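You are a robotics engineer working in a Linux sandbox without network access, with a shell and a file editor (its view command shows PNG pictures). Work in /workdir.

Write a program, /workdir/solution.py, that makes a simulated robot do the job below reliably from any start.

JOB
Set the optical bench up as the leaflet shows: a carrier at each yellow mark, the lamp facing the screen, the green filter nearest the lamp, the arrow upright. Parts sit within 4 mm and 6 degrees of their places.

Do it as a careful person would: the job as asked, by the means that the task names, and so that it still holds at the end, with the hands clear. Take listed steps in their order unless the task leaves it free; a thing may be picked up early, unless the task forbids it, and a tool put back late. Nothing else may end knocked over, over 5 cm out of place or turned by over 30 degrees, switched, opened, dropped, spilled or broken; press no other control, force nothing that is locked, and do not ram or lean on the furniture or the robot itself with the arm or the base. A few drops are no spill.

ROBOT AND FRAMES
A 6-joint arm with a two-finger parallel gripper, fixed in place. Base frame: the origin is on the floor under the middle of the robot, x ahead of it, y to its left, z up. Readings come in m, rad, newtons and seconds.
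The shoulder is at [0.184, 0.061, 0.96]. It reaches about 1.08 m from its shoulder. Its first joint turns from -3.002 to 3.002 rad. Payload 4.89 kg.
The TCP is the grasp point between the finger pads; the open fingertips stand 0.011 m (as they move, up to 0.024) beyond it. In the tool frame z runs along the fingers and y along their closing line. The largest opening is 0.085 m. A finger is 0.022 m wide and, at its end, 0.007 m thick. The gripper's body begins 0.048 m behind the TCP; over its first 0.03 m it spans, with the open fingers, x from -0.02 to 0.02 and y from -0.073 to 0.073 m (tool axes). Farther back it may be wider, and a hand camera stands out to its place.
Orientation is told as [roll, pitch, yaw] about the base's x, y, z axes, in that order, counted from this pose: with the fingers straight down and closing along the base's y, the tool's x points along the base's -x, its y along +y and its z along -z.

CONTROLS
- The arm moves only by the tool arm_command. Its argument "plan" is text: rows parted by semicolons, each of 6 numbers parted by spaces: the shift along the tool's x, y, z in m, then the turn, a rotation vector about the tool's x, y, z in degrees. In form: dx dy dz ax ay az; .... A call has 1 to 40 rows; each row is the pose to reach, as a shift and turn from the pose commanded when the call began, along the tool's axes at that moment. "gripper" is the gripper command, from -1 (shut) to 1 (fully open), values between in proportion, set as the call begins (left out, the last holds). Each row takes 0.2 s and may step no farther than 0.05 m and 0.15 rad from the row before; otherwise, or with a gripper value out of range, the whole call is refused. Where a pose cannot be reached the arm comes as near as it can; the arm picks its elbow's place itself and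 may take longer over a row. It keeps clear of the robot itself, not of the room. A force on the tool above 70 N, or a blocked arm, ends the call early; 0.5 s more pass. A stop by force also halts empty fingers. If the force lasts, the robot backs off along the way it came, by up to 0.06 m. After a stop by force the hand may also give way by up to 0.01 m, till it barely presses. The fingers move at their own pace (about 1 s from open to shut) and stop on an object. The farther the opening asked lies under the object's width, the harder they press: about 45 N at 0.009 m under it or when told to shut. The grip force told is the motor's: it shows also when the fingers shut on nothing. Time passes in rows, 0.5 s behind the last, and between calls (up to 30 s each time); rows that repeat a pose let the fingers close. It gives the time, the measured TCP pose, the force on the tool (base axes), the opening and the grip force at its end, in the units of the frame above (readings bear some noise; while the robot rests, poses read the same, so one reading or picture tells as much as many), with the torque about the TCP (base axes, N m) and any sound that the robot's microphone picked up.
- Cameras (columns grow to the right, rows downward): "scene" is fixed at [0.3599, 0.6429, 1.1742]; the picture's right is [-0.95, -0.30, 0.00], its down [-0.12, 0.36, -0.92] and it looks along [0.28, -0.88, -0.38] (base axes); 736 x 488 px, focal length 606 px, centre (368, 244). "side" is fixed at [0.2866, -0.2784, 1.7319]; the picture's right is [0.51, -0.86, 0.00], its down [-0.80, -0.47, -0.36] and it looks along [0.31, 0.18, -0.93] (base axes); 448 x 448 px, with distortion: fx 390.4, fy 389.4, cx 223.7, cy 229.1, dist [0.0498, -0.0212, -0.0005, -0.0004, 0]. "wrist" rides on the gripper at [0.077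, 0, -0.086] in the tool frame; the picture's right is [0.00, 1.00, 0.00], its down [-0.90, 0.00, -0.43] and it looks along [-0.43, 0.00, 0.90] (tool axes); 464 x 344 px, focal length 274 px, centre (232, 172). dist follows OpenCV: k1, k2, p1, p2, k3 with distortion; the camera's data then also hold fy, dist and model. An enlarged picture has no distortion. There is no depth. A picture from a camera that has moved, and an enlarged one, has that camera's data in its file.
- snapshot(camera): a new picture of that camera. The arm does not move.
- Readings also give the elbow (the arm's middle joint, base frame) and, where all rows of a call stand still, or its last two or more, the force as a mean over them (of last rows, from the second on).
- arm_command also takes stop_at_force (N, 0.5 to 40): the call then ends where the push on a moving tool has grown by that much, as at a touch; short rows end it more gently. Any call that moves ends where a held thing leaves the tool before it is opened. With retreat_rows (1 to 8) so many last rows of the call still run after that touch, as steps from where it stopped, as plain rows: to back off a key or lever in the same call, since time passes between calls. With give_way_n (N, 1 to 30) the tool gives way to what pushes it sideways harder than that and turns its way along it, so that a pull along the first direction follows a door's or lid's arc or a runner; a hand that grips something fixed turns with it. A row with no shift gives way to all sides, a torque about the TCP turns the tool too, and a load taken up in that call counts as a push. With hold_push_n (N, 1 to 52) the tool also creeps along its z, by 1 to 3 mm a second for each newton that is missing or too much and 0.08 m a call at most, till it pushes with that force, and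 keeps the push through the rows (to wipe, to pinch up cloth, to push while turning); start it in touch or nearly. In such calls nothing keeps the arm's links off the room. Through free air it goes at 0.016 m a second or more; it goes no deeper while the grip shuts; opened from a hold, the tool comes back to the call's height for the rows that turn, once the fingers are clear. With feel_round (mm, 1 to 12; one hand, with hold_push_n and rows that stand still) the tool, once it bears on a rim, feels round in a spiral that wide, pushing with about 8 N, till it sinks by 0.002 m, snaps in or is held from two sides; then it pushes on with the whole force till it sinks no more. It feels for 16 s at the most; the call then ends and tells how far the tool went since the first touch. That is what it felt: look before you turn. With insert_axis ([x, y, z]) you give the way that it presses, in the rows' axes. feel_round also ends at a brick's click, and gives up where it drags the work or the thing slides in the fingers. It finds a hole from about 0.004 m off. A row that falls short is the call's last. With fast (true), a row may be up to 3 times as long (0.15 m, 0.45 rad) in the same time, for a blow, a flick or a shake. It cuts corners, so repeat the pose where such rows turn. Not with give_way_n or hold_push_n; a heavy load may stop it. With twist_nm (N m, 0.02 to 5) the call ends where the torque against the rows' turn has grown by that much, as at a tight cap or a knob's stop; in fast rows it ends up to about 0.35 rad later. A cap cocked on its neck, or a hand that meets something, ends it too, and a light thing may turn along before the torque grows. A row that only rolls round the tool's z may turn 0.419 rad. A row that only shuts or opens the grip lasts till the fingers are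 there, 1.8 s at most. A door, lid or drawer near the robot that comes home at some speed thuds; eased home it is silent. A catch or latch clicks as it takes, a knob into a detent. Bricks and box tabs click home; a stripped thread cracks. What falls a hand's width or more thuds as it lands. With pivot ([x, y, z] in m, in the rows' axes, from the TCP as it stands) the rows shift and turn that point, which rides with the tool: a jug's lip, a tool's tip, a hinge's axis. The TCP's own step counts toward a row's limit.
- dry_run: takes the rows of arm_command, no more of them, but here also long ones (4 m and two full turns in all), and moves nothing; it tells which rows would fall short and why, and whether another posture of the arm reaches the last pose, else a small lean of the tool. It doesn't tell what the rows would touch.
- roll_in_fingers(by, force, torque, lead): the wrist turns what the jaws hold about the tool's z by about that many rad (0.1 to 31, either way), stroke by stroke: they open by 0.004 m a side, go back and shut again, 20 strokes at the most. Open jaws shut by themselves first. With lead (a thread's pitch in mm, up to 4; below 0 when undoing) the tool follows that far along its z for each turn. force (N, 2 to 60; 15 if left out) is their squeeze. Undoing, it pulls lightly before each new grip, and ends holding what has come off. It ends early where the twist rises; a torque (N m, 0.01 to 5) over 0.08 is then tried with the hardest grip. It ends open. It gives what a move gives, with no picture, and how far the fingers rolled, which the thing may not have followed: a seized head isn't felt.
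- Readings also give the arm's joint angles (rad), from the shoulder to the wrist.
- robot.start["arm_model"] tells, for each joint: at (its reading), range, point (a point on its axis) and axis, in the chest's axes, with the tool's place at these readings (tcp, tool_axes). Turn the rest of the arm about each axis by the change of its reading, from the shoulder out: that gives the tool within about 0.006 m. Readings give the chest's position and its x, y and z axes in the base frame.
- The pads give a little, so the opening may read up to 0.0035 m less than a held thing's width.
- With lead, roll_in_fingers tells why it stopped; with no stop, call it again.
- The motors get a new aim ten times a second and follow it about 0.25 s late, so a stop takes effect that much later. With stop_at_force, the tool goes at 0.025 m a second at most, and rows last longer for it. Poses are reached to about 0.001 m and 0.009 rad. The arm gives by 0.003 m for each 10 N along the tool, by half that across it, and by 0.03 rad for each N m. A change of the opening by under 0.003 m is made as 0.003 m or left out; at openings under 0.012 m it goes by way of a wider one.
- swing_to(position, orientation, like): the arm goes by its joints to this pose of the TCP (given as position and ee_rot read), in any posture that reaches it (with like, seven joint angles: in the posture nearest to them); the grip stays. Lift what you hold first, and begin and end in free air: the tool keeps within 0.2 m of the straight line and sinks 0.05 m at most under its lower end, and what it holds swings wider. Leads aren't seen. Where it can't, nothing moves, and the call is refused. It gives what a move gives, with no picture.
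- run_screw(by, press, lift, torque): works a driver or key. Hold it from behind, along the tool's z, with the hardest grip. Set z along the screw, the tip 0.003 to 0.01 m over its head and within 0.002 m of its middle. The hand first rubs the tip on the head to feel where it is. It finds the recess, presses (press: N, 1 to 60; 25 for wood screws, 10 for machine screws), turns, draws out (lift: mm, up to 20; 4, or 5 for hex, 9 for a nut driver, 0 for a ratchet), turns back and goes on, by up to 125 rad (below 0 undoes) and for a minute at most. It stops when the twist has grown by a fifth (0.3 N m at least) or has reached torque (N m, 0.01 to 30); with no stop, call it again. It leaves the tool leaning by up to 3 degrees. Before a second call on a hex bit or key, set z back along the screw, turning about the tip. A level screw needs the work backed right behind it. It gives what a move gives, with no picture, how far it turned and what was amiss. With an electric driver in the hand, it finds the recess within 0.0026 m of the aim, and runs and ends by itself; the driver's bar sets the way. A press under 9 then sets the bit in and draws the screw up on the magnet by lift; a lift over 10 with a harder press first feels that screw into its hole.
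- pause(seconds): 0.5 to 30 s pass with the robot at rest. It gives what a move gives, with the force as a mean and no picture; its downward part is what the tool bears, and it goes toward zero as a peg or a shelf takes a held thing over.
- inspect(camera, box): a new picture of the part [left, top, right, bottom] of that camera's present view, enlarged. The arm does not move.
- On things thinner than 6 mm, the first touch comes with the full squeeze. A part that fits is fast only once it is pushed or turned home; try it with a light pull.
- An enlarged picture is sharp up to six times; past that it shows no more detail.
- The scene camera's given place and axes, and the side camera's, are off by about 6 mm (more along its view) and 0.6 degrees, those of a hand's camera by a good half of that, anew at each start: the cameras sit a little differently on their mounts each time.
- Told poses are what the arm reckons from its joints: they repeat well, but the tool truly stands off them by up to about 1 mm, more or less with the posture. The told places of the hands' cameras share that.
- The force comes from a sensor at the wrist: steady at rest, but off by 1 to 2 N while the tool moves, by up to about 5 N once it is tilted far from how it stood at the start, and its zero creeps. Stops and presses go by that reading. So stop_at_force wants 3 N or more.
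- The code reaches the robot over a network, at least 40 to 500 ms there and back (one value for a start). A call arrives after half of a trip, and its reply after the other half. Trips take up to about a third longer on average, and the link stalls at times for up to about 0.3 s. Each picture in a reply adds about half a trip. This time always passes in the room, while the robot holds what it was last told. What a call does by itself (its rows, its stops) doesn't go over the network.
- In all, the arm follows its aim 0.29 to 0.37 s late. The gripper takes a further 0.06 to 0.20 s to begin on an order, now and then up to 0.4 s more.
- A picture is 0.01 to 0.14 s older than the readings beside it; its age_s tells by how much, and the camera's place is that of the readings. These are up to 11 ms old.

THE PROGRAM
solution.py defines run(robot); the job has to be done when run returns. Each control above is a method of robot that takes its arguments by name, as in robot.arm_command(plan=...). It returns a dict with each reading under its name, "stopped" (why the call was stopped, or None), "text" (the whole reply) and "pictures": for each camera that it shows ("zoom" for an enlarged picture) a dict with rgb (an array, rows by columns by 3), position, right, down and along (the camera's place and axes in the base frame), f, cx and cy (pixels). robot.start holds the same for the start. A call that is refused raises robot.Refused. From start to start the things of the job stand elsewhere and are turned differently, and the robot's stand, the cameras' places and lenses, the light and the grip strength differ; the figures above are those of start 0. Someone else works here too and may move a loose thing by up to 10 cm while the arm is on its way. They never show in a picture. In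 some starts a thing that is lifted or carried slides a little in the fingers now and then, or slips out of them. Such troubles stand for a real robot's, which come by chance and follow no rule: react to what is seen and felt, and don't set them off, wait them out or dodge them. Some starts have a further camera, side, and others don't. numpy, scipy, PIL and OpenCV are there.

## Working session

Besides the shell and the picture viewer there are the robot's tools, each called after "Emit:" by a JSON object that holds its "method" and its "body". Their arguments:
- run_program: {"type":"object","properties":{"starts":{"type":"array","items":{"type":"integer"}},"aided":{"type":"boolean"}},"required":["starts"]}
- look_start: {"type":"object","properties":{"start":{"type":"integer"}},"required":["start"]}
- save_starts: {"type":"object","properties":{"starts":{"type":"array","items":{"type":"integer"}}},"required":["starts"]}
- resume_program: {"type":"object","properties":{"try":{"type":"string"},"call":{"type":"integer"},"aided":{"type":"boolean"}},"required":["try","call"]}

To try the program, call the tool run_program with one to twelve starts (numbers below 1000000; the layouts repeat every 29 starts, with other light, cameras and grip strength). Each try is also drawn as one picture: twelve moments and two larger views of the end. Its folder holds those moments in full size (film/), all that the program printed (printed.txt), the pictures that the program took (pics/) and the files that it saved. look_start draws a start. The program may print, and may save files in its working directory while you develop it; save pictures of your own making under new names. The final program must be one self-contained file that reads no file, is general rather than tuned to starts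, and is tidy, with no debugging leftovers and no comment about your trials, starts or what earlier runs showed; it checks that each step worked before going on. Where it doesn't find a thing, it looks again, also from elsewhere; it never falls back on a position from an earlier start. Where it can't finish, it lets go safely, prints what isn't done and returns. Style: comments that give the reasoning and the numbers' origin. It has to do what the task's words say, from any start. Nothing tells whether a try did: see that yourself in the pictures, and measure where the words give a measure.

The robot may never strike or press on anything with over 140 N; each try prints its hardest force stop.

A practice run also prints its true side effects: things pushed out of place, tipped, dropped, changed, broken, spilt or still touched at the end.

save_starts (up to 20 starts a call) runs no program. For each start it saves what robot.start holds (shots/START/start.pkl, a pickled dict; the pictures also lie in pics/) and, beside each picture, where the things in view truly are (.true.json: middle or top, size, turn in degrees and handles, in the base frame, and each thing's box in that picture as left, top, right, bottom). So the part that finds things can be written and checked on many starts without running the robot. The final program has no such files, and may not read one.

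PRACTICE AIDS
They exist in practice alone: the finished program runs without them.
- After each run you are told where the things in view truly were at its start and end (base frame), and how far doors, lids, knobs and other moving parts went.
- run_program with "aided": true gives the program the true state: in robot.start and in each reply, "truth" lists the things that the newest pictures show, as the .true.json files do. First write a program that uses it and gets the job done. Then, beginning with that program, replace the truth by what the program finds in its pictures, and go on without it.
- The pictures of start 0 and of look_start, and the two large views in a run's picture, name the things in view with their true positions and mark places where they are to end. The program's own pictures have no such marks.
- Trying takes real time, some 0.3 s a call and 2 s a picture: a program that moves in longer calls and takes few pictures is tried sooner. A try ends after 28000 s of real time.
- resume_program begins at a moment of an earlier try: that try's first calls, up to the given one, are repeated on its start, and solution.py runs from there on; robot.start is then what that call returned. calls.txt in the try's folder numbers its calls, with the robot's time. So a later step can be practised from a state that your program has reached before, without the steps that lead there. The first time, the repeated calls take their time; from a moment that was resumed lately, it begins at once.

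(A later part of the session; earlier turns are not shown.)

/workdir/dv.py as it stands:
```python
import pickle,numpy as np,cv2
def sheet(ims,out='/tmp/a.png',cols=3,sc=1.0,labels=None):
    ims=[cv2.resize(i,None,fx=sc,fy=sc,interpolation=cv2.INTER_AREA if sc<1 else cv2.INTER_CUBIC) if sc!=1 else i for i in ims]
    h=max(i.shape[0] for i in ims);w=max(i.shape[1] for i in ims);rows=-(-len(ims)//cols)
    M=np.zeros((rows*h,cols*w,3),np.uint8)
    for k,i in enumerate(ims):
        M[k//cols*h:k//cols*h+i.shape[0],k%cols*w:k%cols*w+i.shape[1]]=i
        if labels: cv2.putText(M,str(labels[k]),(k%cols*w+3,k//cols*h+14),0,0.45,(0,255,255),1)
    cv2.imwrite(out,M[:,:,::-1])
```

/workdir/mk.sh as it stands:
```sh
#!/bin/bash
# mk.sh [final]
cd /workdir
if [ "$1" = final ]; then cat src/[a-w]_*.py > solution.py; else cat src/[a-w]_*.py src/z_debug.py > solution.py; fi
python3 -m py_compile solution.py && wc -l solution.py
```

```bash
cd /workdir && cat src/g_search.py src/h_scene.py
```

```text
# ---------------------------------------------------------------- searching for a shape

def sphere(n):
    """Directions spread evenly over the sphere."""
    z, a = 1 - (2 * np.arange(n) + 1) / n, np.arange(n) * np.pi * (3 - np.sqrt(5))
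    return np.column_stack([np.sqrt(1 - z**2) * np.cos(a), np.sqrt(1 - z**2) * np.sin(a), z])


SIDES = sphere(160)


def spread(weights, n):
    """n indices, drawn evenly in proportion to the weights."""
    total = np.cumsum(weights + 1e-9)
    return np.searchsorted(total, (np.arange(n) + 0.5) / n * total[-1])


EDGES, FACES, HALO = 48, 32, 20          # how many points of each sort stand for a shape


@functools.lru_cache(maxsize=None)
def aspects(shape):
    """What shows of a shape from each of the SIDES: points of its edges, of its coloured faces
    and of a halo just outside those; the edges' directions; the other points' colours; and
    the coloured area, against its mean over all sides."""
    painted = shape.colours != ""
    numbers = np.array([list(COLOURS).index(c) if c else 0 for c in shape.colours])
    nearest = KDTree(shape.skin).query(shape.points)[1]
    own, rows = [(shape.pieces, np.eye(4))], []
    for side in SIDES:
        eye = shape.middle + 2 * side
        k, sure = shape.showing(eye)
        length = np.linalg.norm(np.cross(shape.along[k], side), axis=1)
        edges = k[spread(sure * length, EDGES)]
        area = np.maximum(shape.normals @ side, 0) * painted
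        area[area > 0] *= ~hidden(shape.skin[area > 0] + 0.4 * MM * side, eye, own)
        faces = spread(area, FACES)
        beside = shape.points[k] + 4 * MM * shape.outward(k, side)
        clear = (sure == 1) & painted[nearest[k]] & ~hidden(beside - side, eye, own)
        halo = spread(length * clear, HALO)
        points = np.vstack([shape.points[edges], shape.skin[faces], beside[halo]])
        rows.append((np.float32(points - shape.middle), np.float32(shape.along[edges]),
                     numbers[np.r_[faces, nearest[k[halo]]]], area.sum()))
    points, along, colours, area = map(np.array, zip(*rows))
    return points, along, colours, area / area.mean()


class Sketch:
    """A view cut down to about 1.3 mm a pixel, for judging thousands of poses at once: its
    colours, and the distance to the nearest edge in each of eight directions."""

    def __init__(self, view, near, solids):
        self.camera = view.camera
        depth = np.linalg.norm(near - self.camera[:3, 3])
        scale = min(1.0, depth / view.f / (1.3 * MM))
        self.f, self.centre = view.f * scale, (view.centre + 0.5) * scale - 0.5

        def small(image):
            return cv2.resize(image, None, fx=scale, fy=scale, interpolation=cv2.INTER_AREA)

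        self.open = small(view.uncovered(solids)) > 0.99
        self.open[[0, -1]] = self.open[:, [0, -1]] = False
        self.colours = np.array([cv2.GaussianBlur(small(m), (0, 0), 0.8)
                                 for m in view.masks.values()])
        shade = cv2.GaussianBlur(np.log(small(view.rgb) + 40), (0, 0), 0.7)
        dx, dy = (cv2.Sobel(shade, -1, i, 1 - i, scale=1000 / 8) for i in (1, 0))
        edge = cv2.Canny(dx.astype(np.int16), dy.astype(np.int16), 20, 35, L2gradient=True) > 0
        doubled = np.sum((dy - 1j * dx)**2, 2)          # twice the angle of the edge's run
        self.gaps = np.array([cv2.distanceTransform(
            np.uint8(~edge | (np.abs(np.angle(doubled * np.exp(-2j * a))) > np.pi / 4)),
            cv2.DIST_L2, 3) for a in np.arange(8) * np.pi / 8])

    def tally(self, shape, R, middle, blur):
        """For each pose: the share of its edges that match and that are in view, and the
        area that has the right colour (less the halo's) and that is in view."""
        points, along, colours, area = aspects(shape)
        tallies = np.zeros((4, len(R)))
        ahead = apply(inv(self.camera), middle)
        margin = shape.radius * self.f
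        pixels = ahead[:, :2] * self.f + ahead[:, 2:] * self.centre       # times their depth
        k = ((pixels > -margin) & (pixels < ahead[:, 2:] * self.open.shape[::-1] + margin)).all(1)
        R, middle, ahead = R[k], middle[k], ahead[k]
        side = (np.einsum("nij,ni->nj", R, self.camera[:3, 3] - middle) @ SIDES.T).argmax(1)
        into = np.float32(self.camera[:3, :3].T @ R).transpose(0, 2, 1)
        local = points[side] @ into + np.float32(ahead)[:, None]
        flat = local[..., :2] / np.maximum(local[..., 2:], 0.01)
        u, v = (np.clip(flat[..., k] * self.f + self.centre[k] + 0.5, 0,
                        self.open.shape[1 - k] - 1).astype(int) for k in (0, 1))
        run = along[side] @ into
        run = run[..., :2] - flat[:, :EDGES] * run[..., 2:]
        way = np.rint(np.arctan2(run[..., 1], run[..., 0]) * 8 / np.pi).astype(int) % 8
        seen = self.open[v, u]
        gaps = self.gaps[way, v[:, :EDGES], u[:, :EDGES]]
        edge = np.exp(-0.5 * (gaps / blur)**2) * seen[:, :EDGES]
        colour = self.colours[colours[side], v[:, EDGES:], u[:, EDGES:]] * seen[:, EDGES:]
        colour = colour[:, :FACES].mean(1) - 0.7 * colour[:, FACES:].mean(1)
        tallies[:, k] = [edge.mean(1), seen[:, :EDGES].mean(1), area[side] * colour,
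                         area[side] * seen[:, EDGES:EDGES + FACES].mean(1)]
        return tallies


def likeness(shape, R, middle, sketches, blur):
    """How well poses match the sketches, from 0 to about 1. A part of one more view is
    counted as missed, so a pose that is barely in view, or only edge-on, scores low."""
    edge, edges, colour, area = sum(s.tally(shape, R, middle, blur) for s in sketches)
    return np.maximum(colour / (area + 0.7), 0.01) * (0.3 + edge / (edges + 0.3))


def distinct(R, middle, scores, n, apart, degrees):
    """Indices of the n best poses that differ from each other in place or in turn."""
    chosen, scores = [], scores.copy()
    while len(chosen) < n and scores.max() >= 0:
        best = scores.argmax()
        chosen.append(best)
        turned = np.einsum("nij,ij->n", R, R[best]) < 1 + 2 * np.cos(np.radians(degrees))
        scores[~turned & (np.linalg.norm(middle - middle[best], axis=1) < apart)] = -1
    return chosen


def search(shape, R, middle, sketches, floor, level, rng):
    """Breed the best poses from first guesses: each round keeps fewer of them and shakes them
    less. A `level` shape only slides and turns on the table, and none sinks below `floor`."""
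    corners = shape.corners[ConvexHull(shape.corners).vertices] - shape.middle
    free = np.array([1, 1, 0, 0, 0, 1] if level else [1, 1, 0.7, 0.7, 0.7, 1])
    for shake, blur, keep in [(7, 4, 60), (5, 3, 50), (4, 2.5, 30), (3, 2, 20), (2, 1.5, 12),
                              (1.5, 1.2, 8), (1, 1, 6)]:
        scores = likeness(shape, R, middle, sketches, blur)
        best = distinct(R, middle, scores, keep, 0.015, 25)
        parents = np.repeat(best, 900 // len(best))
        noise = rng.normal(size=(len(parents), 6)) * free * shake * MM
        noise *= rng.random(noise.shape) < 0.5
        noise[::900 // len(best)] = 0
        R = Rotation.from_rotvec(noise[:, 3:] * 1.5 / shape.radius).as_matrix() @ R[parents]
        middle = middle[parents] + noise[:, :3]
        if not level:
            middle[:, 2] = np.maximum(middle[:, 2], floor - (R[:, 2] @ corners.T).min(1))
    scores = likeness(shape, R, middle, sketches, 1)
    best = distinct(R, middle, scores, 3, 0.015, 25)
    return R[best], middle[best]


def vote(views, points, colour):
    """The share of the views that show the colour at each of the points, and how many views
    show each point at all."""
    total, count = np.zeros((2, len(points)))
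    for view in views:
        u, v = np.clip(view.project(points)[0] + 0.5, 0, view.size - 1).astype(int).T
        seen = view.uncovered()[v, u]
        total += view.masks[colour][v, u] * seen
        count += seen
    return total / np.maximum(count, 1), count


def grid(*axes):
    return np.stack(np.meshgrid(*axes, indexing="ij"), -1)


# ---------------------------------------------------------------- what stands where

# The part of the room that the arm can reach, ahead of the robot.
REACH_X, REACH_Y = (0.25, 1.15), (-0.85, 0.65)


class Scene:
    """The table and the things on it, as far as they have been seen."""

    def __init__(self):
        self.things = kit()
        self.rng = np.random.default_rng(0)
        self.height = self.top = self.bare = self.marks = None

    def __getitem__(self, name):
        return self.things[name]

    def others(self, *but):
        return [t for t in self.things.values() if t.pose is not None and t not in but]

    def solids(self, *but):
        return [t.solid for t in self.others(*but)]

    def find_table(self, views, height=None):
        """The table's height is that at which the views agree best on what is table top;
        its outline is the hull of the large patches of that colour."""
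        def shares(height, step):
            cells = grid(np.arange(*REACH_X, step), np.arange(*REACH_Y, step), [height])[:, :, 0]
            share, count = vote(views, cells.reshape(-1, 3), "table")
            return cells, share.reshape(cells.shape[:2]), count.reshape(cells.shape[:2])

        def discord(height):
            _, share, count = shares(height, 6 * MM)
            return np.sum(share * (1 - share) * (count > 1)) / (np.sum(share * (count > 1)) + 1)

        if height is None:
            height = min(np.arange(0.56, 0.92, 0.02), key=discord)
            height = min(height + np.arange(-15, 16, 3) * MM, key=discord)
        cells, share, _ = shares(height, 5 * MM)
        labels, _ = ndimage.label(ndimage.binary_opening(share > 0.7, iterations=3))
        sizes = np.bincount(labels.ravel())
        patches = (labels > 0) & (sizes[labels] > 0.05 * sizes[1:].max())
        self.height, self.top = height, ConvexHull(cells[patches][:, :2]).equations
        room = ndimage.distance_transform_edt(patches) * 5 * MM
        self.bare = cells[::4, ::4][room[::4, ::4] > 0.04]

    def off_table(self, points):
        """How far points lie outside the table's outline."""
        return (points[..., :2] @ self.top[:, :2].T + self.top[:, 2]).max(-1)

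    def find_rail(self, views):
        """The rail is where five yellow patches, each the size of a mark, lie on a line."""
        step = 2 * MM
        cells = grid(np.arange(*REACH_X, step), np.arange(*REACH_Y, step), [self.height + 0.018])
        share, _ = vote(views, cells.reshape(-1, 3), "yellow")
        labels, n = ndimage.label(share.reshape(cells.shape[:2]) > 0.4)
        patches = [cells[labels == k + 1][:, 0] for k in range(n)]
        spots = np.array([p.mean(0) for p in patches if 500 < len(p) * (step / MM)**2 < 1800])
        guesses = []
        for a, b in itertools.permutations(spots, 2):
            along = unit(b - a)
            row = spots[np.linalg.norm(np.cross(spots - a, along), axis=1) < 6 * MM]
            places = np.sort((row - a) @ along)
            if len(row) == 5 and np.ptp(places) < min(0.47, np.linalg.norm(b - a) + MM):
                R = np.column_stack([along, np.cross(Z, along), Z])
                # The scale lies 29 mm beside the ridge, with all marks within the ridge's ends.
                guesses += [(pose(R, a + R @ [x, 0.029, -0.018]), (places - x) / MM)
                            for x in np.arange(places[-1] - 0.235, places[0] + 0.235, 3 * MM)]
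        if not guesses:
            return False
        plain = rail_shape([1000])
        sketches = [Sketch(view, spots.mean(0), []) for view in views]
        scores = likeness(plain, np.array([T[:3, :3] for T, _ in guesses]),
                          np.array([apply(T, plain.middle) for T, _ in guesses]), sketches, 2.5)
        T, marks = guesses[scores.argmax()]
        self.things["rail"] = Thing("rail", rail_shape(marks), "white", two_faced=False)
        self["rail"].pose, _ = refine(self["rail"].shape, T, views, [], (8, 8, 15, 0.1, 0.1, 1),
                                      blurs=(8, 6, 5, 4, 3, 2, 1.5))
        return True

    def read_marks(self, views):
        """Measure the middles of the yellow marks along the rail."""
        xs = np.arange(-250, 250, 0.5)
        strip = grid(xs, np.arange(-40, -17, 2), [18]).reshape(-1, 3) * MM
        share, _ = vote(views, apply(self["rail"].pose, strip), "yellow")
        share = share.reshape(len(xs), -1).mean(1)
        labels, n = ndimage.label(ndimage.binary_closing(share > 0.3, iterations=8))
        marks = [xs[labels == k + 1].mean() for k in range(n) if np.sum(labels == k + 1) > 50]
        if len(marks) == 5:
            self.marks = np.array(marks) * MM
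            self["rail"].shape = rail_shape(marks)
        return len(marks) == 5

    def patches(self, thing, views, around=None):
        """Clouds of points in the air that the views show in the thing's colour and that no
        other thing accounts for."""
        step = 6 * MM
        spans = [REACH_X, REACH_Y] if around is None else around[:2, None] + [-0.075, 0.075]
        cells = grid(*(np.arange(*span, step) for span in spans),
                     self.height + np.arange(2, 130 if thing.pinches else 40, 8) * MM)
        points = cells.reshape(-1, 3)
        share, count = vote(views, points, thing.colour)
        k = np.flatnonzero((share > 0.6) & (count >= min(2, len(views))))
        k = k[self.off_table(points[k]) < 0.01]
        for other in self.others(thing):
            if thing.colour in other.shape.colours and len(k):
                k = k[other.shape.gap(apply(inv(other.pose), points[k])) > 8 * MM]
        mask = np.zeros(len(points), bool)
        mask[k] = True
        labels, _ = ndimage.label(mask.reshape(cells.shape[:3]), np.ones((3, 3, 3)))
        sizes = np.bincount(labels.ravel())[1:]
        return [cells[labels == k + 1] for k in np.argsort(-sizes)[:10] if sizes[k] >= 5]

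    def guesses(self, thing, clouds, at_rest):
        """Orientations and middles that put the thing's colour into the clouds: at rest on
        the table, or else in any orientation and up to 30 mm above it."""
        shape, rng, n = thing.shape, self.rng, 1000
        painted = shape.skin[(shape.colours == thing.colour) & (shape.skin[:, 2] < 0.09)]
        anchor, corners = painted.mean(0) - shape.middle, shape.corners - shape.middle
        for cloud in clouds:
            R = Rotation.random(n, rng).as_matrix()
            if at_rest:
                R = Rotation.from_euler("z", rng.random((n, 1)) * 2 * np.pi).as_matrix()
                R = R @ rng.choice(thing.rests, n)
            heights = self.height - (R[:, 2] @ corners.T).min(1) + R[:, 2] @ anchor
            heights += 0 if at_rest else 0.03 * rng.random(n)**2
            # A cloud is drawn out towards the cameras, so only its slice at that height counts.
            near = np.exp(-0.5 * ((heights[:, None] - cloud[::3, 2]) / 0.008)**2) + 1e-12
            centres = near @ cloud[::3] / near.sum(1, keepdims=True)
            some = cloud[::3][(near * rng.random(near.shape)).argmax(1)]
            places = centres + (some - centres) * rng.random((n, 1))**2
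            yield R, np.c_[places[:, :2], heights] - R @ anchor

    def seats(self, thing):
        """The poses in which a part could stand in a hole or slot of another thing."""
        return [holder.pose @ pose(turn(Z, yaw), np.array(seat) * MM)
                for holder in self.others(thing) for seat in holder.seats.get(thing.foot, ())
                for yaw in ((0, 90, 180, 270)[:4 // len(thing.twins)] if thing.foot == "post" else (0,))]

    def find(self, thing, views, around=None):
        """Search the views for a thing, all over the table or round a point. Returns its
        likeliest pose and a score for it; true finds score about 0.3 to 0.7."""
        shape, solids = thing.shape, self.solids(thing)
        near = np.array([0.7, 0, self.height]) if around is None else around
        # Other parts may hide this one, and what others show of its colour is no evidence.
        covered = [([p for p in t.shape.pieces if t.pinches or p.colour == thing.colour], t.pose)
                   for t in self.others(thing)]
        sketches = [Sketch(view, near, covered) for view in views]

        def rate(poses, blur):
            return likeness(shape, np.array([T[:3, :3] for T in poses]),
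                            np.array([apply(T, shape.middle) for T in poses]), sketches, blur)

        def judged(T, play, favour):
            T, quality = refine(shape, T, views, solids, play, blurs=(2, 1.3, 0.8, 0.5))
            return T, favour * quality * np.sqrt(rate([T], 1)[0])

        # A seat hides some of a part's colour, and is where it most likely is.
        seats = [T for T in self.seats(thing) if self.is_vacant(thing, T)
                 and (around is None or np.linalg.norm(apply(T, shape.middle) - around) < 0.075)]
        found = [(None, 0) if thing.pose is None else judged(thing.pose, thing.play, 1.1)]
        if seats:
            found += [judged(seats[k], SEATED, 1.3) for k in np.argsort(-rate(seats, 2))[:3]]
        clouds = self.patches(thing, views, around) if max(s for _, s in found) < 0.45 else []
        bred = []
        for at_rest in (True, False)[:bool(clouds) * (1 + bool(thing.pinches))]:
            R, middle = map(np.vstack, zip(*bred, *self.guesses(thing, clouds, at_rest)))
            bred.append(search(shape, R, middle, sketches, self.height, at_rest, self.rng))
            poses = [pose(R, middle - R @ shape.middle) for R, middle in zip(*bred[-1])]
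            found += [judged(T, thing.play, 1 if at_rest else 0.9)
                      for T in poses if not self.overlaps(thing, T)]
        best = max(found, key=lambda fit: fit[1])[0]
        if best is not None and thing.lookalikes:
            poses = [best @ change for change in thing.lookalikes]
            found += [judged(poses[k], thing.play, 1) for k in np.argsort(-rate(poses, 1.5))[:3]]
        return max(found, key=lambda fit: fit[1])

    def confirms(self, thing, views):
        """Whether the views still show a thing's edges at its pose."""
        play = (1, 1, 1, 1, 1, 1) if thing.pinches else LEVEL
        return refine(thing.shape, thing.pose, views, self.solids(thing), play, blurs=(1.5, 1))[1] > 0.3

    def overlaps(self, thing, T):
        """Whether over a third of a thing would lie inside or just on others in this pose."""
        points = apply(T, thing.shape.skin[::5])
        return any(np.mean(t.shape.gap(apply(inv(t.pose), points)) < 0) > 0.35
                   for t in self.others(thing))

    def is_vacant(self, thing, T):
        return all(np.linalg.norm(t.middle - apply(T, thing.shape.middle)) > 0.014
                   for t in self.others(thing) if t.pinches)
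```

```bash
cd /workdir && cat src/i_plan.py src/j_arm.py
```

```text
# ---------------------------------------------------------------- planning grips and ways

class Grip:
    """A way to hold a part: the tool's pose in the part's frame, and the width between the
    pads. `rank` is 0 for the surest pinch, deep between the pads."""

    def __init__(self, tool, point, width, rank):
        self.tool, self.point, self.width, self.rank = tool, point, width, rank

    def opened(self, room):
        """The opening that leaves this much room on each side. The jaws reach openings under
        12 mm only by way of wider ones."""
        return float(np.clip(self.width + 2 * room, 0.013, FULL_OPENING))


@functools.lru_cache(maxsize=None)
def grips(thing):
    """All of a part's pinches, from every side and at several depths, where the nearly closed
    hand is clear of the rest of the part."""
    found = []
    for rank, (axis, point, width) in enumerate(thing.pinches):
        hand = hand_shape(round(width / MM) + 4)
        square_on = unit(np.cross(axis, X if abs(axis @ X) < 0.5 else Y))
        for degrees, sign in itertools.product(np.arange(0, 360, 7.5), (1, -1)):
            z = turn(axis, degrees) @ square_on
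            R = np.column_stack([np.cross(sign * axis, z), sign * axis, z])
            for depth, bite in enumerate(np.array([14, 10, 7, 4]) * MM):
                tool = pose(R, point + z * (bite - fingertip(width)))
                if separation(hand, tool, thing.shape, np.eye(4)) > 1.2 * MM:
                    found.append(Grip(tool, point, width, rank + 0.4 * depth))
    return found


def lean(tool):
    """Degrees between the fingers and straight down."""
    return np.degrees(np.arccos(np.clip(-tool[2, 2], -1, 1)))


def backed(tool, by):
    return shifted(tool, -by * tool[:3, 2])


RUN_UP = 0.05       # the straight part of the way to and from a grip: longer than any post


class Planner:
    """Chooses grips, looks and ways that the arm reaches and that keep clear of the scene."""

    def __init__(self, model, scene):
        self.model, self.scene = model, scene

    def clearance(self, tool, opening, but=None, load=None):
        """The least gap between the arm and the table or the things `but` one; below zero
        where the arm cannot go. `load` is a part with its pose in the tool frame."""
        q = self.model.inverse(tool)
        if q is None:
            return -1
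        but = load[0] if load else but
        movers = [(hand_shape(round(opening / MM)), tool)]
        movers += [(load[0].shape, tool @ load[1])] if load else []
        wrist = self.model.forward(q)[1][1:]        # three housings of 60 mm radius
        least = min([apply(T, shape.corners)[:, 2].min() for shape, T in movers]
                    + [wrist[:, 2].min() - 0.06]) - self.scene.height
        for other in self.scene.others(but):
            if least > 0:
                least = min(least, other.shape.gap(apply(inv(other.pose), wrist)).min() - 0.06,
                            *(separation(*mover, other.shape, other.pose) for mover in movers))
        return min(least, FAR)

    def comfort(self, thing, T, grip, room):
        """The least gap that the hand keeps at the part in pose T: coming or leaving along
        the fingers, `room` open on each side, and closed on it while it is raised."""
        tool, wide, least = T @ grip.tool, grip.opened(room), FAR
        stages = [(tool, grip.width), (tool, wide)]
        stages += [(backed(tool, by), wide) for by in (0.012, 0.027, RUN_UP)]
        stages += [(shifted(tool, by * Z), grip.width) for by in (0.02, RUN_UP)]
        for at, opening in stages:
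            least = min(least, self.clearance(at, opening, but=thing))
            if least < 1.5 * MM:
                return -1
        hand = hand_shape(round(wide / MM))
        own = min(separation(hand, backed(grip.tool, by), thing.shape, np.eye(4))
                  for by in (0, 0.012, 0.027))
        return least if own > 1.5 * MM else -1

    def way_out(self, thing, T):
        """The direction in which a part is lifted: up its own axis out of a seat, else as
        nearly straight up as what hangs over it allows."""
        if T[2, 2] > 0.99:
            return T[:3, 2]

        def room(way):
            return min(separation(thing.shape, shifted(T, by * way), t.shape, t.pose)
                       for t in self.scene.others(thing) for by in (0.015, 0.03, 0.05, 0.075))

        ways = [Z] + [turn(Z, a) @ turn(X, b) @ Z for b in (25, 50) for a in range(0, 360, 45)]
        return max(ways, key=lambda way: min(room(way), 5 * MM) + MM * way[2])

    def handover(self, thing, start, goals, most_lean, known):
        """The cheapest grip that takes a part from its pose to one of the goals, as (cost,
        grip, room at the start, goal, room at the goal), or None. `known` keeps the checks."""
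        def fit(T, grip):
            """The cost of tight quarters at one end, and the room to open the jaws by."""
            key = T.tobytes(), id(grip)
            if key not in known:
                known[key] = np.inf, None
                for room, cost in (8 * MM, 0), (4 * MM, 0.5):
                    gap = self.comfort(thing, T, grip, room)
                    cost += 2 * max(0, 1 - gap / (5 * MM)) if gap > 0 else np.inf
                    known[key] = min(known[key], (cost, room), key=lambda option: option[0])
                    if cost < 0.5:
                        break
            return known[key]

        options = []
        every = grips(thing)
        tools = np.array([g.tool[:3, :3] for g in every])
        for goal in goals:
            costs = np.array([g.rank for g in every])
            for T in start, goal:
                _, slope, down = (T[2, :3] @ tools).T
                leans = np.degrees(np.arccos(np.clip(-down, -1, 1)))
                costs += np.where(leans < most_lean, (leans / 33)**2 + 8 * slope**2, np.inf)
            options += [(costs[k], every[k], goal) for k in np.flatnonzero(costs < 16)]
        best = None
        for cost, grip, goal in sorted(options, key=lambda option: option[0]):
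            if best and cost >= best[0]:
                break
            if any(self.model.inverse(T @ grip.tool) is None for T in (start, goal)):
                continue
            cost += self.awkwardness(thing, grip, start, goal)
            rooms = []
            for T in start, goal:
                if cost < (best[0] if best else np.inf):
                    extra, room = fit(T, grip)
                    cost, rooms = cost + extra, rooms + [room]
            if cost < (best[0] if best else np.inf):
                best = cost, grip, rooms[0], goal, rooms[1]
        return best

    def awkwardness(self, thing, grip, start, goal):
        """Extra cost for a long turn of the wrist, and for a round part whose post the camera
        would not see: nothing else shows how such a part is turned in the jaws."""
        spin = sum(abs(self.model.inverse(T @ grip.tool)[5]) for T in (start, goal))
        eye = (grip.tool @ CAMERA)[:3, 3]
        blind = thing.shape.round.any() and hidden(
            np.array([[0, 0, 0.008]]) + 0.008 * unit(eye), eye, [(thing.shape.pieces, np.eye(4))])[0]
        return 0.03 * spin + 4 * blind

    def free_spots(self, thing):
        """Places on the bare table for laying a part down: roomy, and at an easy reach."""
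        spots = self.scene.bare
        room = np.min([t.shape.gap(apply(inv(t.pose), spots + 0.015 * Z))
                       for t in self.scene.others(thing)], axis=0)
        room = np.minimum(room, -self.scene.off_table(spots))
        reach = np.linalg.norm((spots - self.model.base)[:, :2], axis=1)
        merit = np.where(room > 0.055, np.minimum(room, 0.11) - 0.15 * np.abs(reach - 0.62) + 1, -1)
        return spots[distinct(np.tile(np.eye(3), (len(spots), 1, 1)), spots, merit, 2, 0.12, 1)]

    def lying(self, thing):
        """Poses in which a part could be laid down: on its broadest sides, turned any way."""
        shape = thing.shape
        heights = -(thing.rests[:, 2] @ (shape.corners - shape.middle).T).min(1)
        return [pose(turn(Z, yaw) @ R, spot + height * Z - turn(Z, yaw) @ R @ shape.middle)
                for spot in self.free_spots(thing) for R, height in zip(thing.rests, heights)
                if height < 1.45 * heights.min() for yaw in range(0, 360, 30)]

    def next_move(self, thing, goals):
        """The next handover towards the goals: straight there if the hand need not lean far
        for that, else to a place on the table from which it need not."""
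        known = {}
        direct = self.handover(thing, thing.pose, goals, 62, known)
        if direct and direct[0] < 7:
            return direct
        best, least = direct, direct[0] - 2 if direct else np.inf
        onward = [(self.handover(thing, T, goals, 55, known), T) for T in self.lying(thing)]
        for second, T in sorted((o for o in onward if o[0]), key=lambda o: o[0][0]):
            first = second[0] < least and self.handover(thing, thing.pose, [T], 62, known)
            if first and max(first[0], second[0]) + 0.2 * first[0] < least:
                best, least = first, max(first[0], second[0]) + 0.2 * first[0]
        return best

    def raised(self, tool, height):
        """A tool pose moved up to a height, and drawn in as far as the arm's reach needs."""
        tool = shifted(tool, max(0, height - tool[2, 3]) * Z)
        inward = unit((self.model.base - tool[:3, 3]) * [1, 1, 0])
        for _ in range(30):
            if self.model.inverse(tool) is not None:
                return tool
            tool = shifted(tool, 0.01 * inward)
        return None

    def arc(self, A, B):
        """Poses on the way from A to B on which all joints turn evenly, 35 mm apart at most."""
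        qa, qb = self.model.inverse(A), self.model.inverse(B)
        path = [A]
        for share in np.linspace(0, 1, int(np.abs(qb - qa).sum() / 0.02) + 2):
            T = self.model.forward(qa + (qb - qa) * share)[0]
            if distance(T, path[-1]) > 0.022 or angle(T, path[-1]) > 6:
                path.append(T)
        return path[1:] + line(path[-1], B, 0.035)

    def route(self, start, goal, opening, load=None):
        """The lowest way between two poses in free air that keeps 20 mm from everything,
        except near its ends. None if there is none."""
        ends = [(T, max(self.clearance(T, opening, load=load), 0)) for T in (start, goal)]

        def clear(T):
            need = min([0.02] + [gap - MM + 0.25 * distance(T, end) for end, gap in ends])
            return need <= 0 or self.clearance(T, opening, load=load) >= need

        low, high = sorted([start[2, 3], goal[2, 3]])
        for height in [low, *(high + np.arange(0, 0.25, 0.025))]:
            A, B = self.raised(start, height), self.raised(goal, height)
            if A is None or B is None:
                continue
            # The arm lags its aim and would cut the corners: a repeated pose lets it catch up.
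            path = line(start, A, 0.035) + [A] if distance(start, A) > MM else []
            path += self.arc(A, B) + ([B] + line(B, goal, 0.025) if distance(B, goal) > MM else [])
            if all(map(clear, path)):
                return path
        return None

    def looks(self, point, points, n, solids, start, distance_to=0.23):
        """n tool poses that show the points round `point` from sides as different as the
        arm's reach and the solids in the way allow, in an order that keeps the way short."""
        outward = np.degrees(np.arctan2(*(point - self.model.base)[1::-1]))
        upright = turn(Z, outward) @ DOWN
        sight = unit(CAMERA[:3, :3] @ [0, -0.22, 1])     # through the picture above the fingers
        options = []
        for tilt, around in [(0, 0), *itertools.product((22, 42, 58), range(0, 360, 45))]:
            way = turn(Z, outward + around) @ turn(Y, tilt) @ -Z
            R = Rotation.align_vectors([way], [upright @ sight])[0].as_matrix() @ upright
            eye = point - distance_to * way
            tool = pose(R, eye - R @ CAMERA[:3, 3])
            if lean(tool) < 62 and self.clearance(tool, FULL_OPENING) > 0.02:
                shown = 1 - hidden(points, eye, solids).mean()
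                options.append((tool, way, shown**2 * (0.8 if tilt == 58 else 1)))
        chosen = []
        while options and len(chosen) < n:
            def merit(option):
                apart = min([np.arccos(min(1, option[1] @ c[1])) for c in chosen]
                            or [1 - abs(option[1][2] + 0.75)])
                return min(apart, 1.1) * option[2] - 0.0003 * lean(option[0])

            chosen.append(options.pop(int(np.argmax([merit(o) for o in options]))))
        return min(itertools.permutations([c[0] for c in chosen]), key=lambda order: sum(
            distance(a, b) for a, b in zip((start, *order), order)))


# ---------------------------------------------------------------- driving the arm

class Trouble(Exception):
    """A step did not go as it should; the job looks again and tries anew."""


class Arm:
    """The robot's controls in terms of poses. All poses are in the frame in which the hand
    camera's place is told; the tool's readings differ from that by a small fixed shift."""

    def __init__(self, robot):
        self.robot, self.model, self.optics = robot, Kinematics(robot.start), Optics()
        self.lens = robot.start["pictures"]["wrist"]
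        self.shifts = []
        self.read(robot.start)
        self.view(self.lens)

    def read(self, reply):
        self.told = pose(Rotation.from_euler("xyz", reply["ee_rot"]).as_matrix() @ DOWN,
                         reply["position"])
        self.opening, self.squeeze = reply["finger_gap"], reply["finger_force"]

    @property
    def pose(self):
        return shifted(self.told, np.mean(self.shifts, 0))

    def view(self, picture):
        view = View(picture, self.opening, self.optics)
        self.shifts.append(view.tool[:3, 3] - self.told[:3, 3])
        return view

    def picture(self, points=None):
        """A picture of the hand camera, enlarged to the given points."""
        size = np.array(self.lens["rgb"].shape[1::-1])
        low, high = np.zeros(2), size
        if points is not None:
            local = apply(inv(self.pose @ CAMERA), points)
            pixels = local[:, :2] / np.maximum(local[:, 2:], 0.02) * self.lens["f"] + size / 2
            pixels = np.clip(pixels, 0, size)
            span = size * np.clip(np.max((np.ptp(pixels, axis=0) + 24) / size), 0.2, 1)
            low = np.clip((pixels.min(0) + pixels.max(0) - span) / 2, 0, size - span)
            high = low + span
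        box = [int(v) for v in (*low, *high)]
        return self.view(self.robot.inspect(camera="wrist", box=box)["pictures"]["zoom"])

    def follow(self, path, opening=None, touch=None):
        """Move through the poses; the jaws set off for `opening` at once. With `touch`, stop
        at a push of so many newtons. Returns whether the arm got to the end."""
        options = {} if touch is None else {"stop_at_force": touch}
        if opening is not None:
            options["gripper"] = float(np.clip(2 * opening / FULL_OPENING - 1, -1, 1))
        for first in range(0, len(path), 40):
            # Rows count from the last aim, which the arm holds to about a millimetre. Counting
            # them from the measured pose instead takes that error out again with each call.
            rows = [untwist(inv(self.pose) @ T) for T in path[first:first + 40]]
            plan = "; ".join(" ".join(f"{v:.5f}" for v in (*row[:3], *np.degrees(row[3:])))
                             for row in rows)
            try:
                reply = self.robot.arm_command(plan=plan, **options)
            except self.robot.Refused as refusal:
                raise Trouble(f"a move was refused: {refusal}") from refusal
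            self.read(reply)
            if reply["stopped"] or distance(self.pose, path[first:first + 40][-1]) > 0.006:
                return False
        return True

    def settle(self, goal, within=0.25 * MM):
        """Take out what is left between the tool and a pose next to it."""
        for _ in range(3):
            if distance(self.pose, goal) > within or angle(self.pose, goal) > 0.3:
                self.follow(line(self.pose, goal, 0.003, 2))

    def jaws(self, opening):
        self.follow([self.pose], opening)
```

```bash
cd /workdir && cat src/k_job.py src/z_debug.py; cat lib.py t11.py
```

```text
# ---------------------------------------------------------------- the job

# The leaflet's steps in their order: each part, and what it goes onto or into.
STEPS = [(f"carrier {n}", "rail") for n in range(1, 6)] + [
    ("lamp", "carrier 1"), ("double frame", "carrier 2"), ("single frame", "carrier 3"),
    ("lens", "carrier 4"), ("wide frame", "carrier 5"), ("filter", "double frame"),
    ("arrow", "double frame"), ("aperture", "single frame"), ("screen", "wide frame")]

# How deep each kind of foot goes in, and the push (N) that counts as meeting something.
DEPTH = {"channel": 0.012, "post": 0.022, "plate": 0.038}
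TOUCH = 5


class Job:
    def __init__(self, robot):
        self.arm, self.scene = Arm(robot), Scene()
        self.planner = Planner(self.arm.model, self.scene)
        self.part = self.grip = self.held = None    # what the hand holds, how, and its pose there

    # ------------------------------------------------------------ moving and looking

    def travel(self, goal, opening=None):
        """Go to a pose through free air."""
        load = (self.part, self.held) if self.part else None
        widest = max(self.arm.opening, opening or 0)
        path = self.planner.route(self.arm.pose, goal, widest, load)
        if path is None:
            raise Trouble("no free way")
        if not self.arm.follow(path + [goal], opening):
            raise Trouble("the arm was stopped on its way")

    def overview(self):
        """Pictures of the whole table from two arcs round the robot, 0.2 m above its shoulder;
        they show each spot from at least two sides."""
        base, views = self.arm.model.base, []
        for radius, tilt, bearings in [(0.47, 8, np.linspace(38, -57, 6)),
                                       (0.76, 3, np.linspace(-57, 27, 8))]:
            for bearing in bearings:
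                R = turn(Z, bearing)
                goal = pose(R @ turn(Y, tilt) @ DOWN, base + R @ [radius, 0, 0.19])
                if self.scene.height is None:
                    above = self.planner.raised(self.arm.pose, goal[2, 3])
                    path = line(self.arm.pose, above, 0.035) + self.planner.arc(above, goal)
                    self.arm.follow(path + [goal], FULL_OPENING)
                else:
                    self.travel(goal, FULL_OPENING)
                views.append(self.arm.picture())
        return views

    def close_ups(self, thing, points, n=3, distance_to=0.23):
        """Enlarged pictures of some points of a thing, from n sides."""
        middle = (points.min(0) + points.max(0)) / 2
        some = points[::len(points) // 60 + 1]
        views = []
        for tool in self.planner.looks(middle, some, n, self.scene.solids(thing), self.arm.pose,
                                       distance_to):
            self.travel(tool, FULL_OPENING)
            views.append(self.arm.picture(middle + 1.15 * (points - middle)))
        return views

    def get_bearings(self):
        """Find the table and the rail, measure the camera's seat on it, and find the rest."""
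        scene = self.scene
        views = []
        for _ in range(3):
            views += self.overview()
            self.arm.optics.learn_tint(views)
            scene.find_table(views)
            if scene.find_rail(views):
                break
        else:
            raise Trouble("the rail is not to be seen")
        scene.height = scene["rail"].pose[2, 3]
        scene["leaflet"].pose = scene.find(scene["leaflet"], views)[0]
        rail = scene["rail"]
        end = apply(rail.pose, rail.shape.skin[rail.shape.skin[:, 0] < -0.13])
        ends = self.close_ups(rail, end, 6, 0.28)
        for _ in range(2):
            rail.pose = calibrate(self.arm.optics, rail.shape, rail.pose, views + ends)
            if not scene.read_marks(views):
                raise Trouble("the rail's marks are not to be made out")
        scene.find_table(views, rail.pose[2, 3])
        self.take_stock(views)
        # The carriers are alike: number them along the rail, which keeps their ways short.
        carriers = [scene[name] for name, base in STEPS if base == "rail"]
        found = sorted((c.pose for c in carriers if c.pose is not None),
                       key=lambda T: (inv(rail.pose) @ T)[0, 3])
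        for carrier, T in itertools.zip_longest(carriers, found):
            carrier.pose = T

    def take_stock(self, views):
        """Check each thing against an overview, and search for those that have gone."""
        scene = self.scene
        for thing in scene.others():
            if not scene.confirms(thing, views):
                thing.pose = None
        for thing in scene.things.values():
            if thing.pose is None:
                T, score = scene.find(thing, views)
                thing.pose = T if score > 0.15 else None

    def examine(self, thing):
        """Measure a part's pose from close by. If it is not there, look for it all over."""
        for _ in range(5):
            if thing.pose is None:
                self.take_stock(self.overview())
                continue
            expected = thing.middle
            views = self.close_ups(thing, apply(thing.pose, thing.shape.skin))
            T, score = self.scene.find(thing, views, expected)
            thing.pose = T if score > 0.25 else None
            if thing.pose is not None:
                thing.pose, quality = refine(thing.shape, T, views, self.scene.solids(thing), FREE,
                                             blurs=(0.6, 0.4, 0.3))
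                if quality > 0.5 and np.linalg.norm(thing.middle - expected) < 0.02:
                    return views
        raise Trouble(f"the {thing.name} is not to be found")

    # ------------------------------------------------------------ places

    def goals(self, part, base):
        """The poses in which a part is at its place, given where its base is now."""
        rail = self.scene["rail"].pose
        along = unit(rail[:3, 0] * [1, 1, 0])
        level = np.column_stack([along, np.cross(Z, along), Z])
        if part.foot == "channel":
            T = pose(level, apply(rail, np.array([self.scene.marks[int(part.name[-1]) - 1], 0, 0.022])))
        elif part.foot == "post":
            # The part's +y, which is where the lamp shines, points up the scale to the screen.
            T = pose(level @ turn(Z, -90), apply(base.pose, np.array(base.seats["post"][0]) * MM))
        else:
            grooves = sorted((base.pose @ pose(p=np.array(seat) * MM) for seat in base.seats["plate"]),
                             key=lambda T: T[:3, 3] @ along)
            T = grooves[0] if part.name == "filter" else grooves[-1]
        return [T @ twin for twin in part.twins]

    def misplacement(self, part, base):
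        """How far a part is from its place, as a share of the 4 mm and 6 degrees allowed."""
        return min(max(np.linalg.norm(apply(T, part.shape.middle) - part.middle) / 0.004,
                       angle(T, part.pose) / 6) for T in self.goals(part, base))

    # ------------------------------------------------------------ picking and placing

    def pick(self, part, grip, room, views):
        """Take a part and lift it clear. It is looked at again just before the jaws go round
        it, since it may have been moved."""
        arm, scene = self.arm, self.scene
        self.travel(backed(part.pose @ grip.tool, RUN_UP), grip.opened(room))
        for back in (RUN_UP, 0):
            view = arm.picture(apply(part.pose, part.shape.corners))
            T, quality = refine(part.shape, part.pose, [view], scene.solids(part),
                                (0.7, 0.7, 0.4, 0.4, 0.4, 0.5), blurs=(1, 0.6, 0.35))
            if quality < 0.35:
                arm.follow(line(arm.pose, backed(arm.pose, RUN_UP - back), 0.01))
                raise Trouble(f"the {part.name} is no longer where it was")
            part.pose = T
            if back and not arm.follow(line(arm.pose, T @ grip.tool, 0.005), touch=TOUCH):
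                arm.follow(line(arm.pose, backed(T @ grip.tool, RUN_UP), 0.01))
                raise Trouble(f"the hand met something on its way to the {part.name}")
        arm.settle(part.pose @ grip.tool, 0.5 * MM)
        arm.jaws(grip.width - 0.009)
        if not -0.0045 < arm.opening - grip.width < 0.003:
            self.let_go(grip.opened(room))
            raise Trouble(f"the jaws did not close squarely on the {part.name}")
        self.part, self.grip, self.held = part, grip, inv(arm.pose) @ part.pose
        up = shifted(arm.pose, RUN_UP * self.planner.way_out(part, part.pose))
        if not arm.follow(line(arm.pose, up, 0.005), touch=20):
            raise Trouble(f"the {part.name} did not come up")
        self.sight()

    def let_go(self, opening):
        """Open the jaws and draw the hand back along the fingers."""
        self.arm.jaws(opening)
        self.part = None
        self.arm.follow(line(self.arm.pose, backed(self.arm.pose, RUN_UP), 0.008))

    def sight(self, base=None):
        """Measure how the part sits in the jaws, and in the same picture where its base is:
        what the camera gets wrong about the one, it gets wrong about the other."""
        arm, part, scene = self.arm, self.part, self.scene
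        if arm.opening < self.grip.width - 0.005:
            raise Trouble(f"the {part.name} has slipped out")
        part.pose = arm.pose @ self.held
        points = apply(part.pose, part.shape.corners)
        if base is not None:
            below = points - DEPTH[part.foot] * Z - 0.02 * Z
            points = np.vstack([points, below])
        view = arm.picture(points)
        # Between flat pads a part can only slide, and turn about the closing line.
        jaws = pose(view.tool[:3, :3], apply(part.pose, self.grip.point))
        T, quality = refine(part.shape, part.pose, [view], scene.solids(part),
                            (1.5, 0.6, 1.5, 1.5, 3, 2), jaws, blurs=(2.5, 1.5, 1, 0.6, 0.35, 0.25))
        if quality < 0.35:
            raise Trouble(f"the {part.name} is not to be seen in the jaws")
        part.pose, self.held = T, inv(arm.pose) @ T
        if base is not None and base.pinches:
            T, quality = refine(base.shape, base.pose, [view], scene.solids(base),
                                (0.7, 0.7, 0.3, 0.4, 0.4, 0.6), blurs=(1, 0.6, 0.35, 0.25))
            if quality > 0.35:
                base.pose = T

    def insert(self, base, goal):
        """Lower the held part onto its base. Where it stands up on a rim, lift it, look again
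        and try a little to one side."""
        arm, part = self.arm, self.part
        depth = DEPTH[part.foot]

        def tool(height, aside=(0, 0)):
            T = min(self.goals(part, base), key=lambda T: angle(T, goal))
            return T @ pose(p=(*aside, height)) @ inv(self.held)

        self.travel(tool(depth + 0.014))
        self.sight(base)
        for aside in np.array([(0, 0), (0, 0), (0, 1), (0, -1), (1, 0), (-1, 0), (0, 2), (0, -2)]) * 0.6 * MM:
            arm.follow(line(arm.pose, tool(depth + 0.003), 0.004, 2))
            self.sight(base)
            arm.settle(tool(depth + 0.003, aside))
            entered, home = tool(depth - 0.004, aside), tool(0.001, aside)
            arm.follow(line(arm.pose, entered, 0.001) + line(entered, home, 0.003)
                       + line(home, tool(-0.0015, aside), 0.0005), touch=TOUCH)
            short = (inv(goal) @ arm.pose @ self.held)[2, 3]
            print('   short', round(short*1000,2))
            if short < 0.003:
                part.pose = arm.pose @ self.held
                return
            arm.follow(line(arm.pose, shifted(arm.pose, (depth + 0.004 - short) * Z), 0.004))
        raise Trouble(f"the {part.name} does not go in")

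    def lay_down(self, goal):
        """Lower the held part until it touches the table."""
        arm = self.arm
        self.travel(shifted(goal, 0.02 * Z) @ inv(self.held))
        self.sight()
        near, through = (shifted(goal, by * Z) @ inv(self.held) for by in (0.003, -0.003))
        arm.follow(line(arm.pose, near, 0.004, 2) + line(near, through, 0.0006), touch=4)
        self.part.pose = arm.pose @ self.held

    def fit(self, part, base):
        """Bring a part to its place, by way of the table if it has to be gripped anew."""
        for _ in range(8):
            try:
                views = self.examine(part)
                if self.misplacement(part, base) < 0.8:
                    return True
                goals = self.goals(part, base)
                move = self.planner.next_move(part, goals)
                if move is None:
                    raise Trouble(f"no grip on the {part.name} is free")
                _, grip, room, goal, room_after = move
                self.pick(part, grip, room, views)
                if any(goal is T for T in goals):
                    self.insert(base, goal)
                else:
                    self.lay_down(goal)
                self.let_go(grip.opened(room_after))
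            except Trouble as trouble:
                print(f"{part.name}: {trouble}")
                if self.part:
                    raise
        return False

    def run(self):
        self.get_bearings()
        for name, base in STEPS:
            if not self.fit(self.scene[name], self.scene[base]):
                print(f"Not done: the {name} is not at its place.")


def run(robot):
    Job(robot).run()


# DEBUG LAYER
import pickle, time, traceback, os
np.set_printoptions(precision=2, suppress=True, linewidth=200)
_log = []; _J = [None]; _n = [0]; _t = [0]; _c0 = time.process_time()
def _p(*a): print('%6.1f|%4.0f' % (_t[0], time.process_time() - _c0), *a)
def _fmt(T): return '%s %s' % ((T[:3, 3] * 1000).round(1), np.degrees(rotvec(T[:3, :3])).round(1))
def _wrap(cls, name, after=None, before=None):
    f = getattr(cls, name)
    def g(self, *a, **k):
        if before: before(self, *a, **k)
        r = f(self, *a, **k)
        if after: after(self, r, *a, **k)
        return r
    setattr(cls, name, g)
def _read(s, r, reply):
    _t[0] = reply['t']; s.last = reply
    if reply.get('stopped') or 'out of reach' in reply['text']:
        _p('   STOP', reply['stopped'], reply['contact_force'], [l for l in reply['text'].split('\n') if 'reach' in l or 'sound' in l or 'heard' in l])
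    else:
        x = [l for l in reply['text'].split('\n') if 'sound' in l or 'heard' in l]
        if x: _p('   SOUND', x)
_wrap(Arm, 'read', _read)
def _view(s, v, pic):
    v.n = _n[0]; _n[0] += 1
    sc = _J[0].scene if _J[0] else None
    _log.append(dict(n=v.n, t=_t[0], pic={k: (x if k != 'rgb' else cv2.imencode('.png', x)[1]) for k, x in pic.items()}, opening=s.opening, mount=s.optics.mount.copy(), tint=s.optics.tint,
                     poses={n: t.pose for n, t in sc.things.items()} if sc else {}, height=sc and sc.height, marks=sc and sc.marks, top=sc and sc.top, bare=None, fits=[]))
_wrap(Arm, 'view', _view)
_refine = refine; _quiet = [0]
def refine(shape, T, views, solids, play, *a, **k):
    U, q = _refine(shape, T, views, solids, play, *a, **k)
    if not _quiet[0] and _J[0] and views:
        name = min((t for t in _J[0].scene.things.values() if t.shape is shape), key=lambda t: 9 if t.pose is None else distance(t.pose, U)).name
        _log[views[-1].n]['fits'].append((name, U, q))
        _p('   fit', name, 'v%d' % views[-1].n, 'q %.2f' % q, 'd', ((apply(U, shape.middle) - apply(T, shape.middle)) * 1000).round(1), np.degrees(rotvec(U[:3, :3] @ T[:3, :3].T)).round(1))
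    return U, q
def _q(n):
    def f(*a, **k): _quiet[0] += n
    return f
def _found(s, r, thing, views, around=None):
    _quiet[0] -= 1
    _p('  find', thing.name, 'v%d' % views[-1].n, '%.2f' % r[1], None if r[0] is None else (apply(r[0], thing.shape.middle).round(4).tolist(), round(float(np.degrees(np.arccos(min(1, r[0][2, 2])))))))
_wrap(Scene, 'find', _found, _q(1))
_conf = Scene.confirms
def _confirms(s, thing, views):
    _quiet[0] += 1; r = _conf(s, thing, views); _quiet[0] -= 1
    if not r: _p('  gone', thing.name)
    return r
Scene.confirms = _confirms
def _mv(s, r, thing, goals):
    if r is None: _p('  NO PLAN'); return
    c, g, r0, goal, r1 = r
    _p('  plan %.1f' % c, 'rank %.1f w %.0f' % (g.rank, g.width * 1000), 'lean %.0f %.0f' % (lean(thing.pose @ g.tool), lean(goal @ g.tool)), 'room', r0, r1, 'direct' if any(goal is T for T in goals) else 'VIA ' + _fmt(goal))
_wrap(Planner, 'next_move', _mv)
_wrap(Job, 'fit', before=lambda s, p, b: _p('==', p.name))
_wrap(Arm, 'jaws', lambda s, r, o: _p('   jaws %.1f -> %.1f %.0fN' % (o * 1000, s.opening * 1000, s.squeeze), s.last['contact_force']))
_wrap(Arm, 'settle', lambda s, r, g, *a: _p('   settle', _fmt(inv(g) @ s.pose)))
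_wrap(Job, 'sight', lambda s, r, *a: _p('   held', _fmt(s.held @ s.grip.tool)))
def _mis(s, r, part, base):
    T = min(s.goals(part, base), key=lambda T: angle(T, part.pose))
    if r < 3: _p('  mis %.2f' % r, _fmt(inv(T) @ part.pose))
_wrap(Job, 'misplacement', _mis)
_wrap(Job, 'get_bearings', lambda s, r: _p('mount', (untwist(s.arm.optics.mount) * 1000).round(1), 'marks', s.scene.marks * 1000, 'h %.4f' % s.scene.height))
def run(robot):
    j = Job(robot); _J[0] = j
    try: j.run()
    except Exception: print(traceback.format_exc()[-900:])
    _log[-1].update(end={n: t.pose for n, t in j.scene.things.items()}, bare=j.scene.bare, start={k: v for k, v in robot.start.items() if k != 'pictures'})
    pickle.dump(_log, open('log.pkl', 'wb'))
    _p('END')
import pickle,time,sys,glob
from dv import *
for f in sorted(glob.glob('src/[a-w]_*.py')): exec(compile(open(f).read(),f,'exec'))
np.set_printoptions(precision=4,suppress=True,linewidth=170)
REC=[30,2,33,6,41,15,46,23,55,27,48,0]
def load(s):
    items,truth,st=pickle.load(open(f'runs/009_start{s}/log.pkl','rb'));o=Optics()
    V={}
    for i in items: V.setdefault(i['tag'],[]).append(View(i['pic'],0.085,o))
    o.learn_tint(V['survey']);return V,o,truth,st
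def draw(view,items,sc=1):
    im=view.rgb.astype(np.uint8).copy()
    if sc!=1: im=cv2.resize(im,None,fx=sc,fy=sc,interpolation=cv2.INTER_CUBIC)
    for k,(sh,T) in enumerate(items):
        oth=[(s.pieces,U) for j,(s,U) in enumerate(items) if j!=k]
        P,px,n,dp,rim=view.edges(sh,T,oth)
        for p,r in zip((px+0.5)*sc-0.5,rim): cv2.circle(im,(int(p[0]*16),int(p[1]*16)),9,(0,255,0) if r==1 else (0,255,255),-1,cv2.LINE_AA,4)
    return im
PAL=dict(bare=(0,255,255),table=(190,180,150),yellow=(255,230,0),blue=(0,60,255),red=(255,0,0),green=(0,200,0),wood=(160,90,20),white=(255,255,255),dark=(0,0,0))
def classes(v):
    im=np.full(v.rgb.shape,(120,0,140),np.uint8)
    for c,m in v.masks.items(): im[m>0]=PAL[c]
    im[v.uncovered()==0]=(70,70,70);return im
from lib import *
s=int(sys.argv[1])
V,o,truth,st=load(s);S=Scene();o.mount,T,S.marks,_=pickle.load(open(f'/tmp/cal{s}.pkl','rb'));S.find_table(V['survey'],T[2,3])
S.things['rail']=Thing('rail',rail_shape(S.marks/MM),'white');S['rail'].pose=T
J=Job.__new__(Job);J.scene=S;J.take_stock(V['survey']);P=Planner(Kinematics(st),S)
for n,b in STEPS:
    t=S[n];t0=time.time();G=grips(t);t1=time.time();goals=J.goals(t,S[b]);r=P.next_move(t,goals);t2=time.time()
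    L=P.looks(t.middle,apply(t.pose,t.shape.skin[::20]),3,S.solids(t),np.eye(4));t3=time.time()
    if r:
        c,g,r0,goal,r1=r;path=P.route(shifted(t.pose@g.tool,.05*Z),shifted(goal@g.tool,.04*Z),g.width,(t,inv(g.tool)))
        print(n,len(G),'%.1f %.1f %.1f %.1f'%(t1-t0,t2-t1,t3-t2,time.time()-t3),'cost %.1f rank %.1f lean %.0f %.0f'%(c,g.rank,lean(t.pose@g.tool),lean(goal@g.tool)),r0,r1,any(goal is T for T in goals),[round(lean(l)) for l in L],path and len(path))
    else: print(n,'none')
    t.pose=goals[0]
```

View /workdir/start0/pics/000_scene.png

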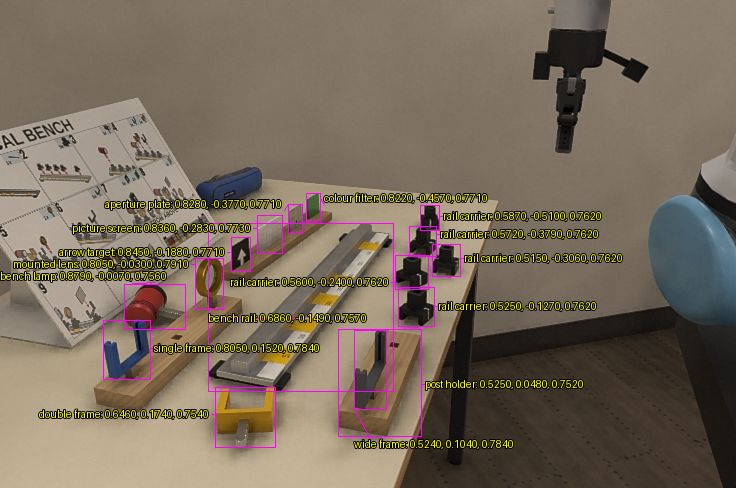

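```bash
cd /workdir && ./mk.sh
```

```text
1786 solution.py
```

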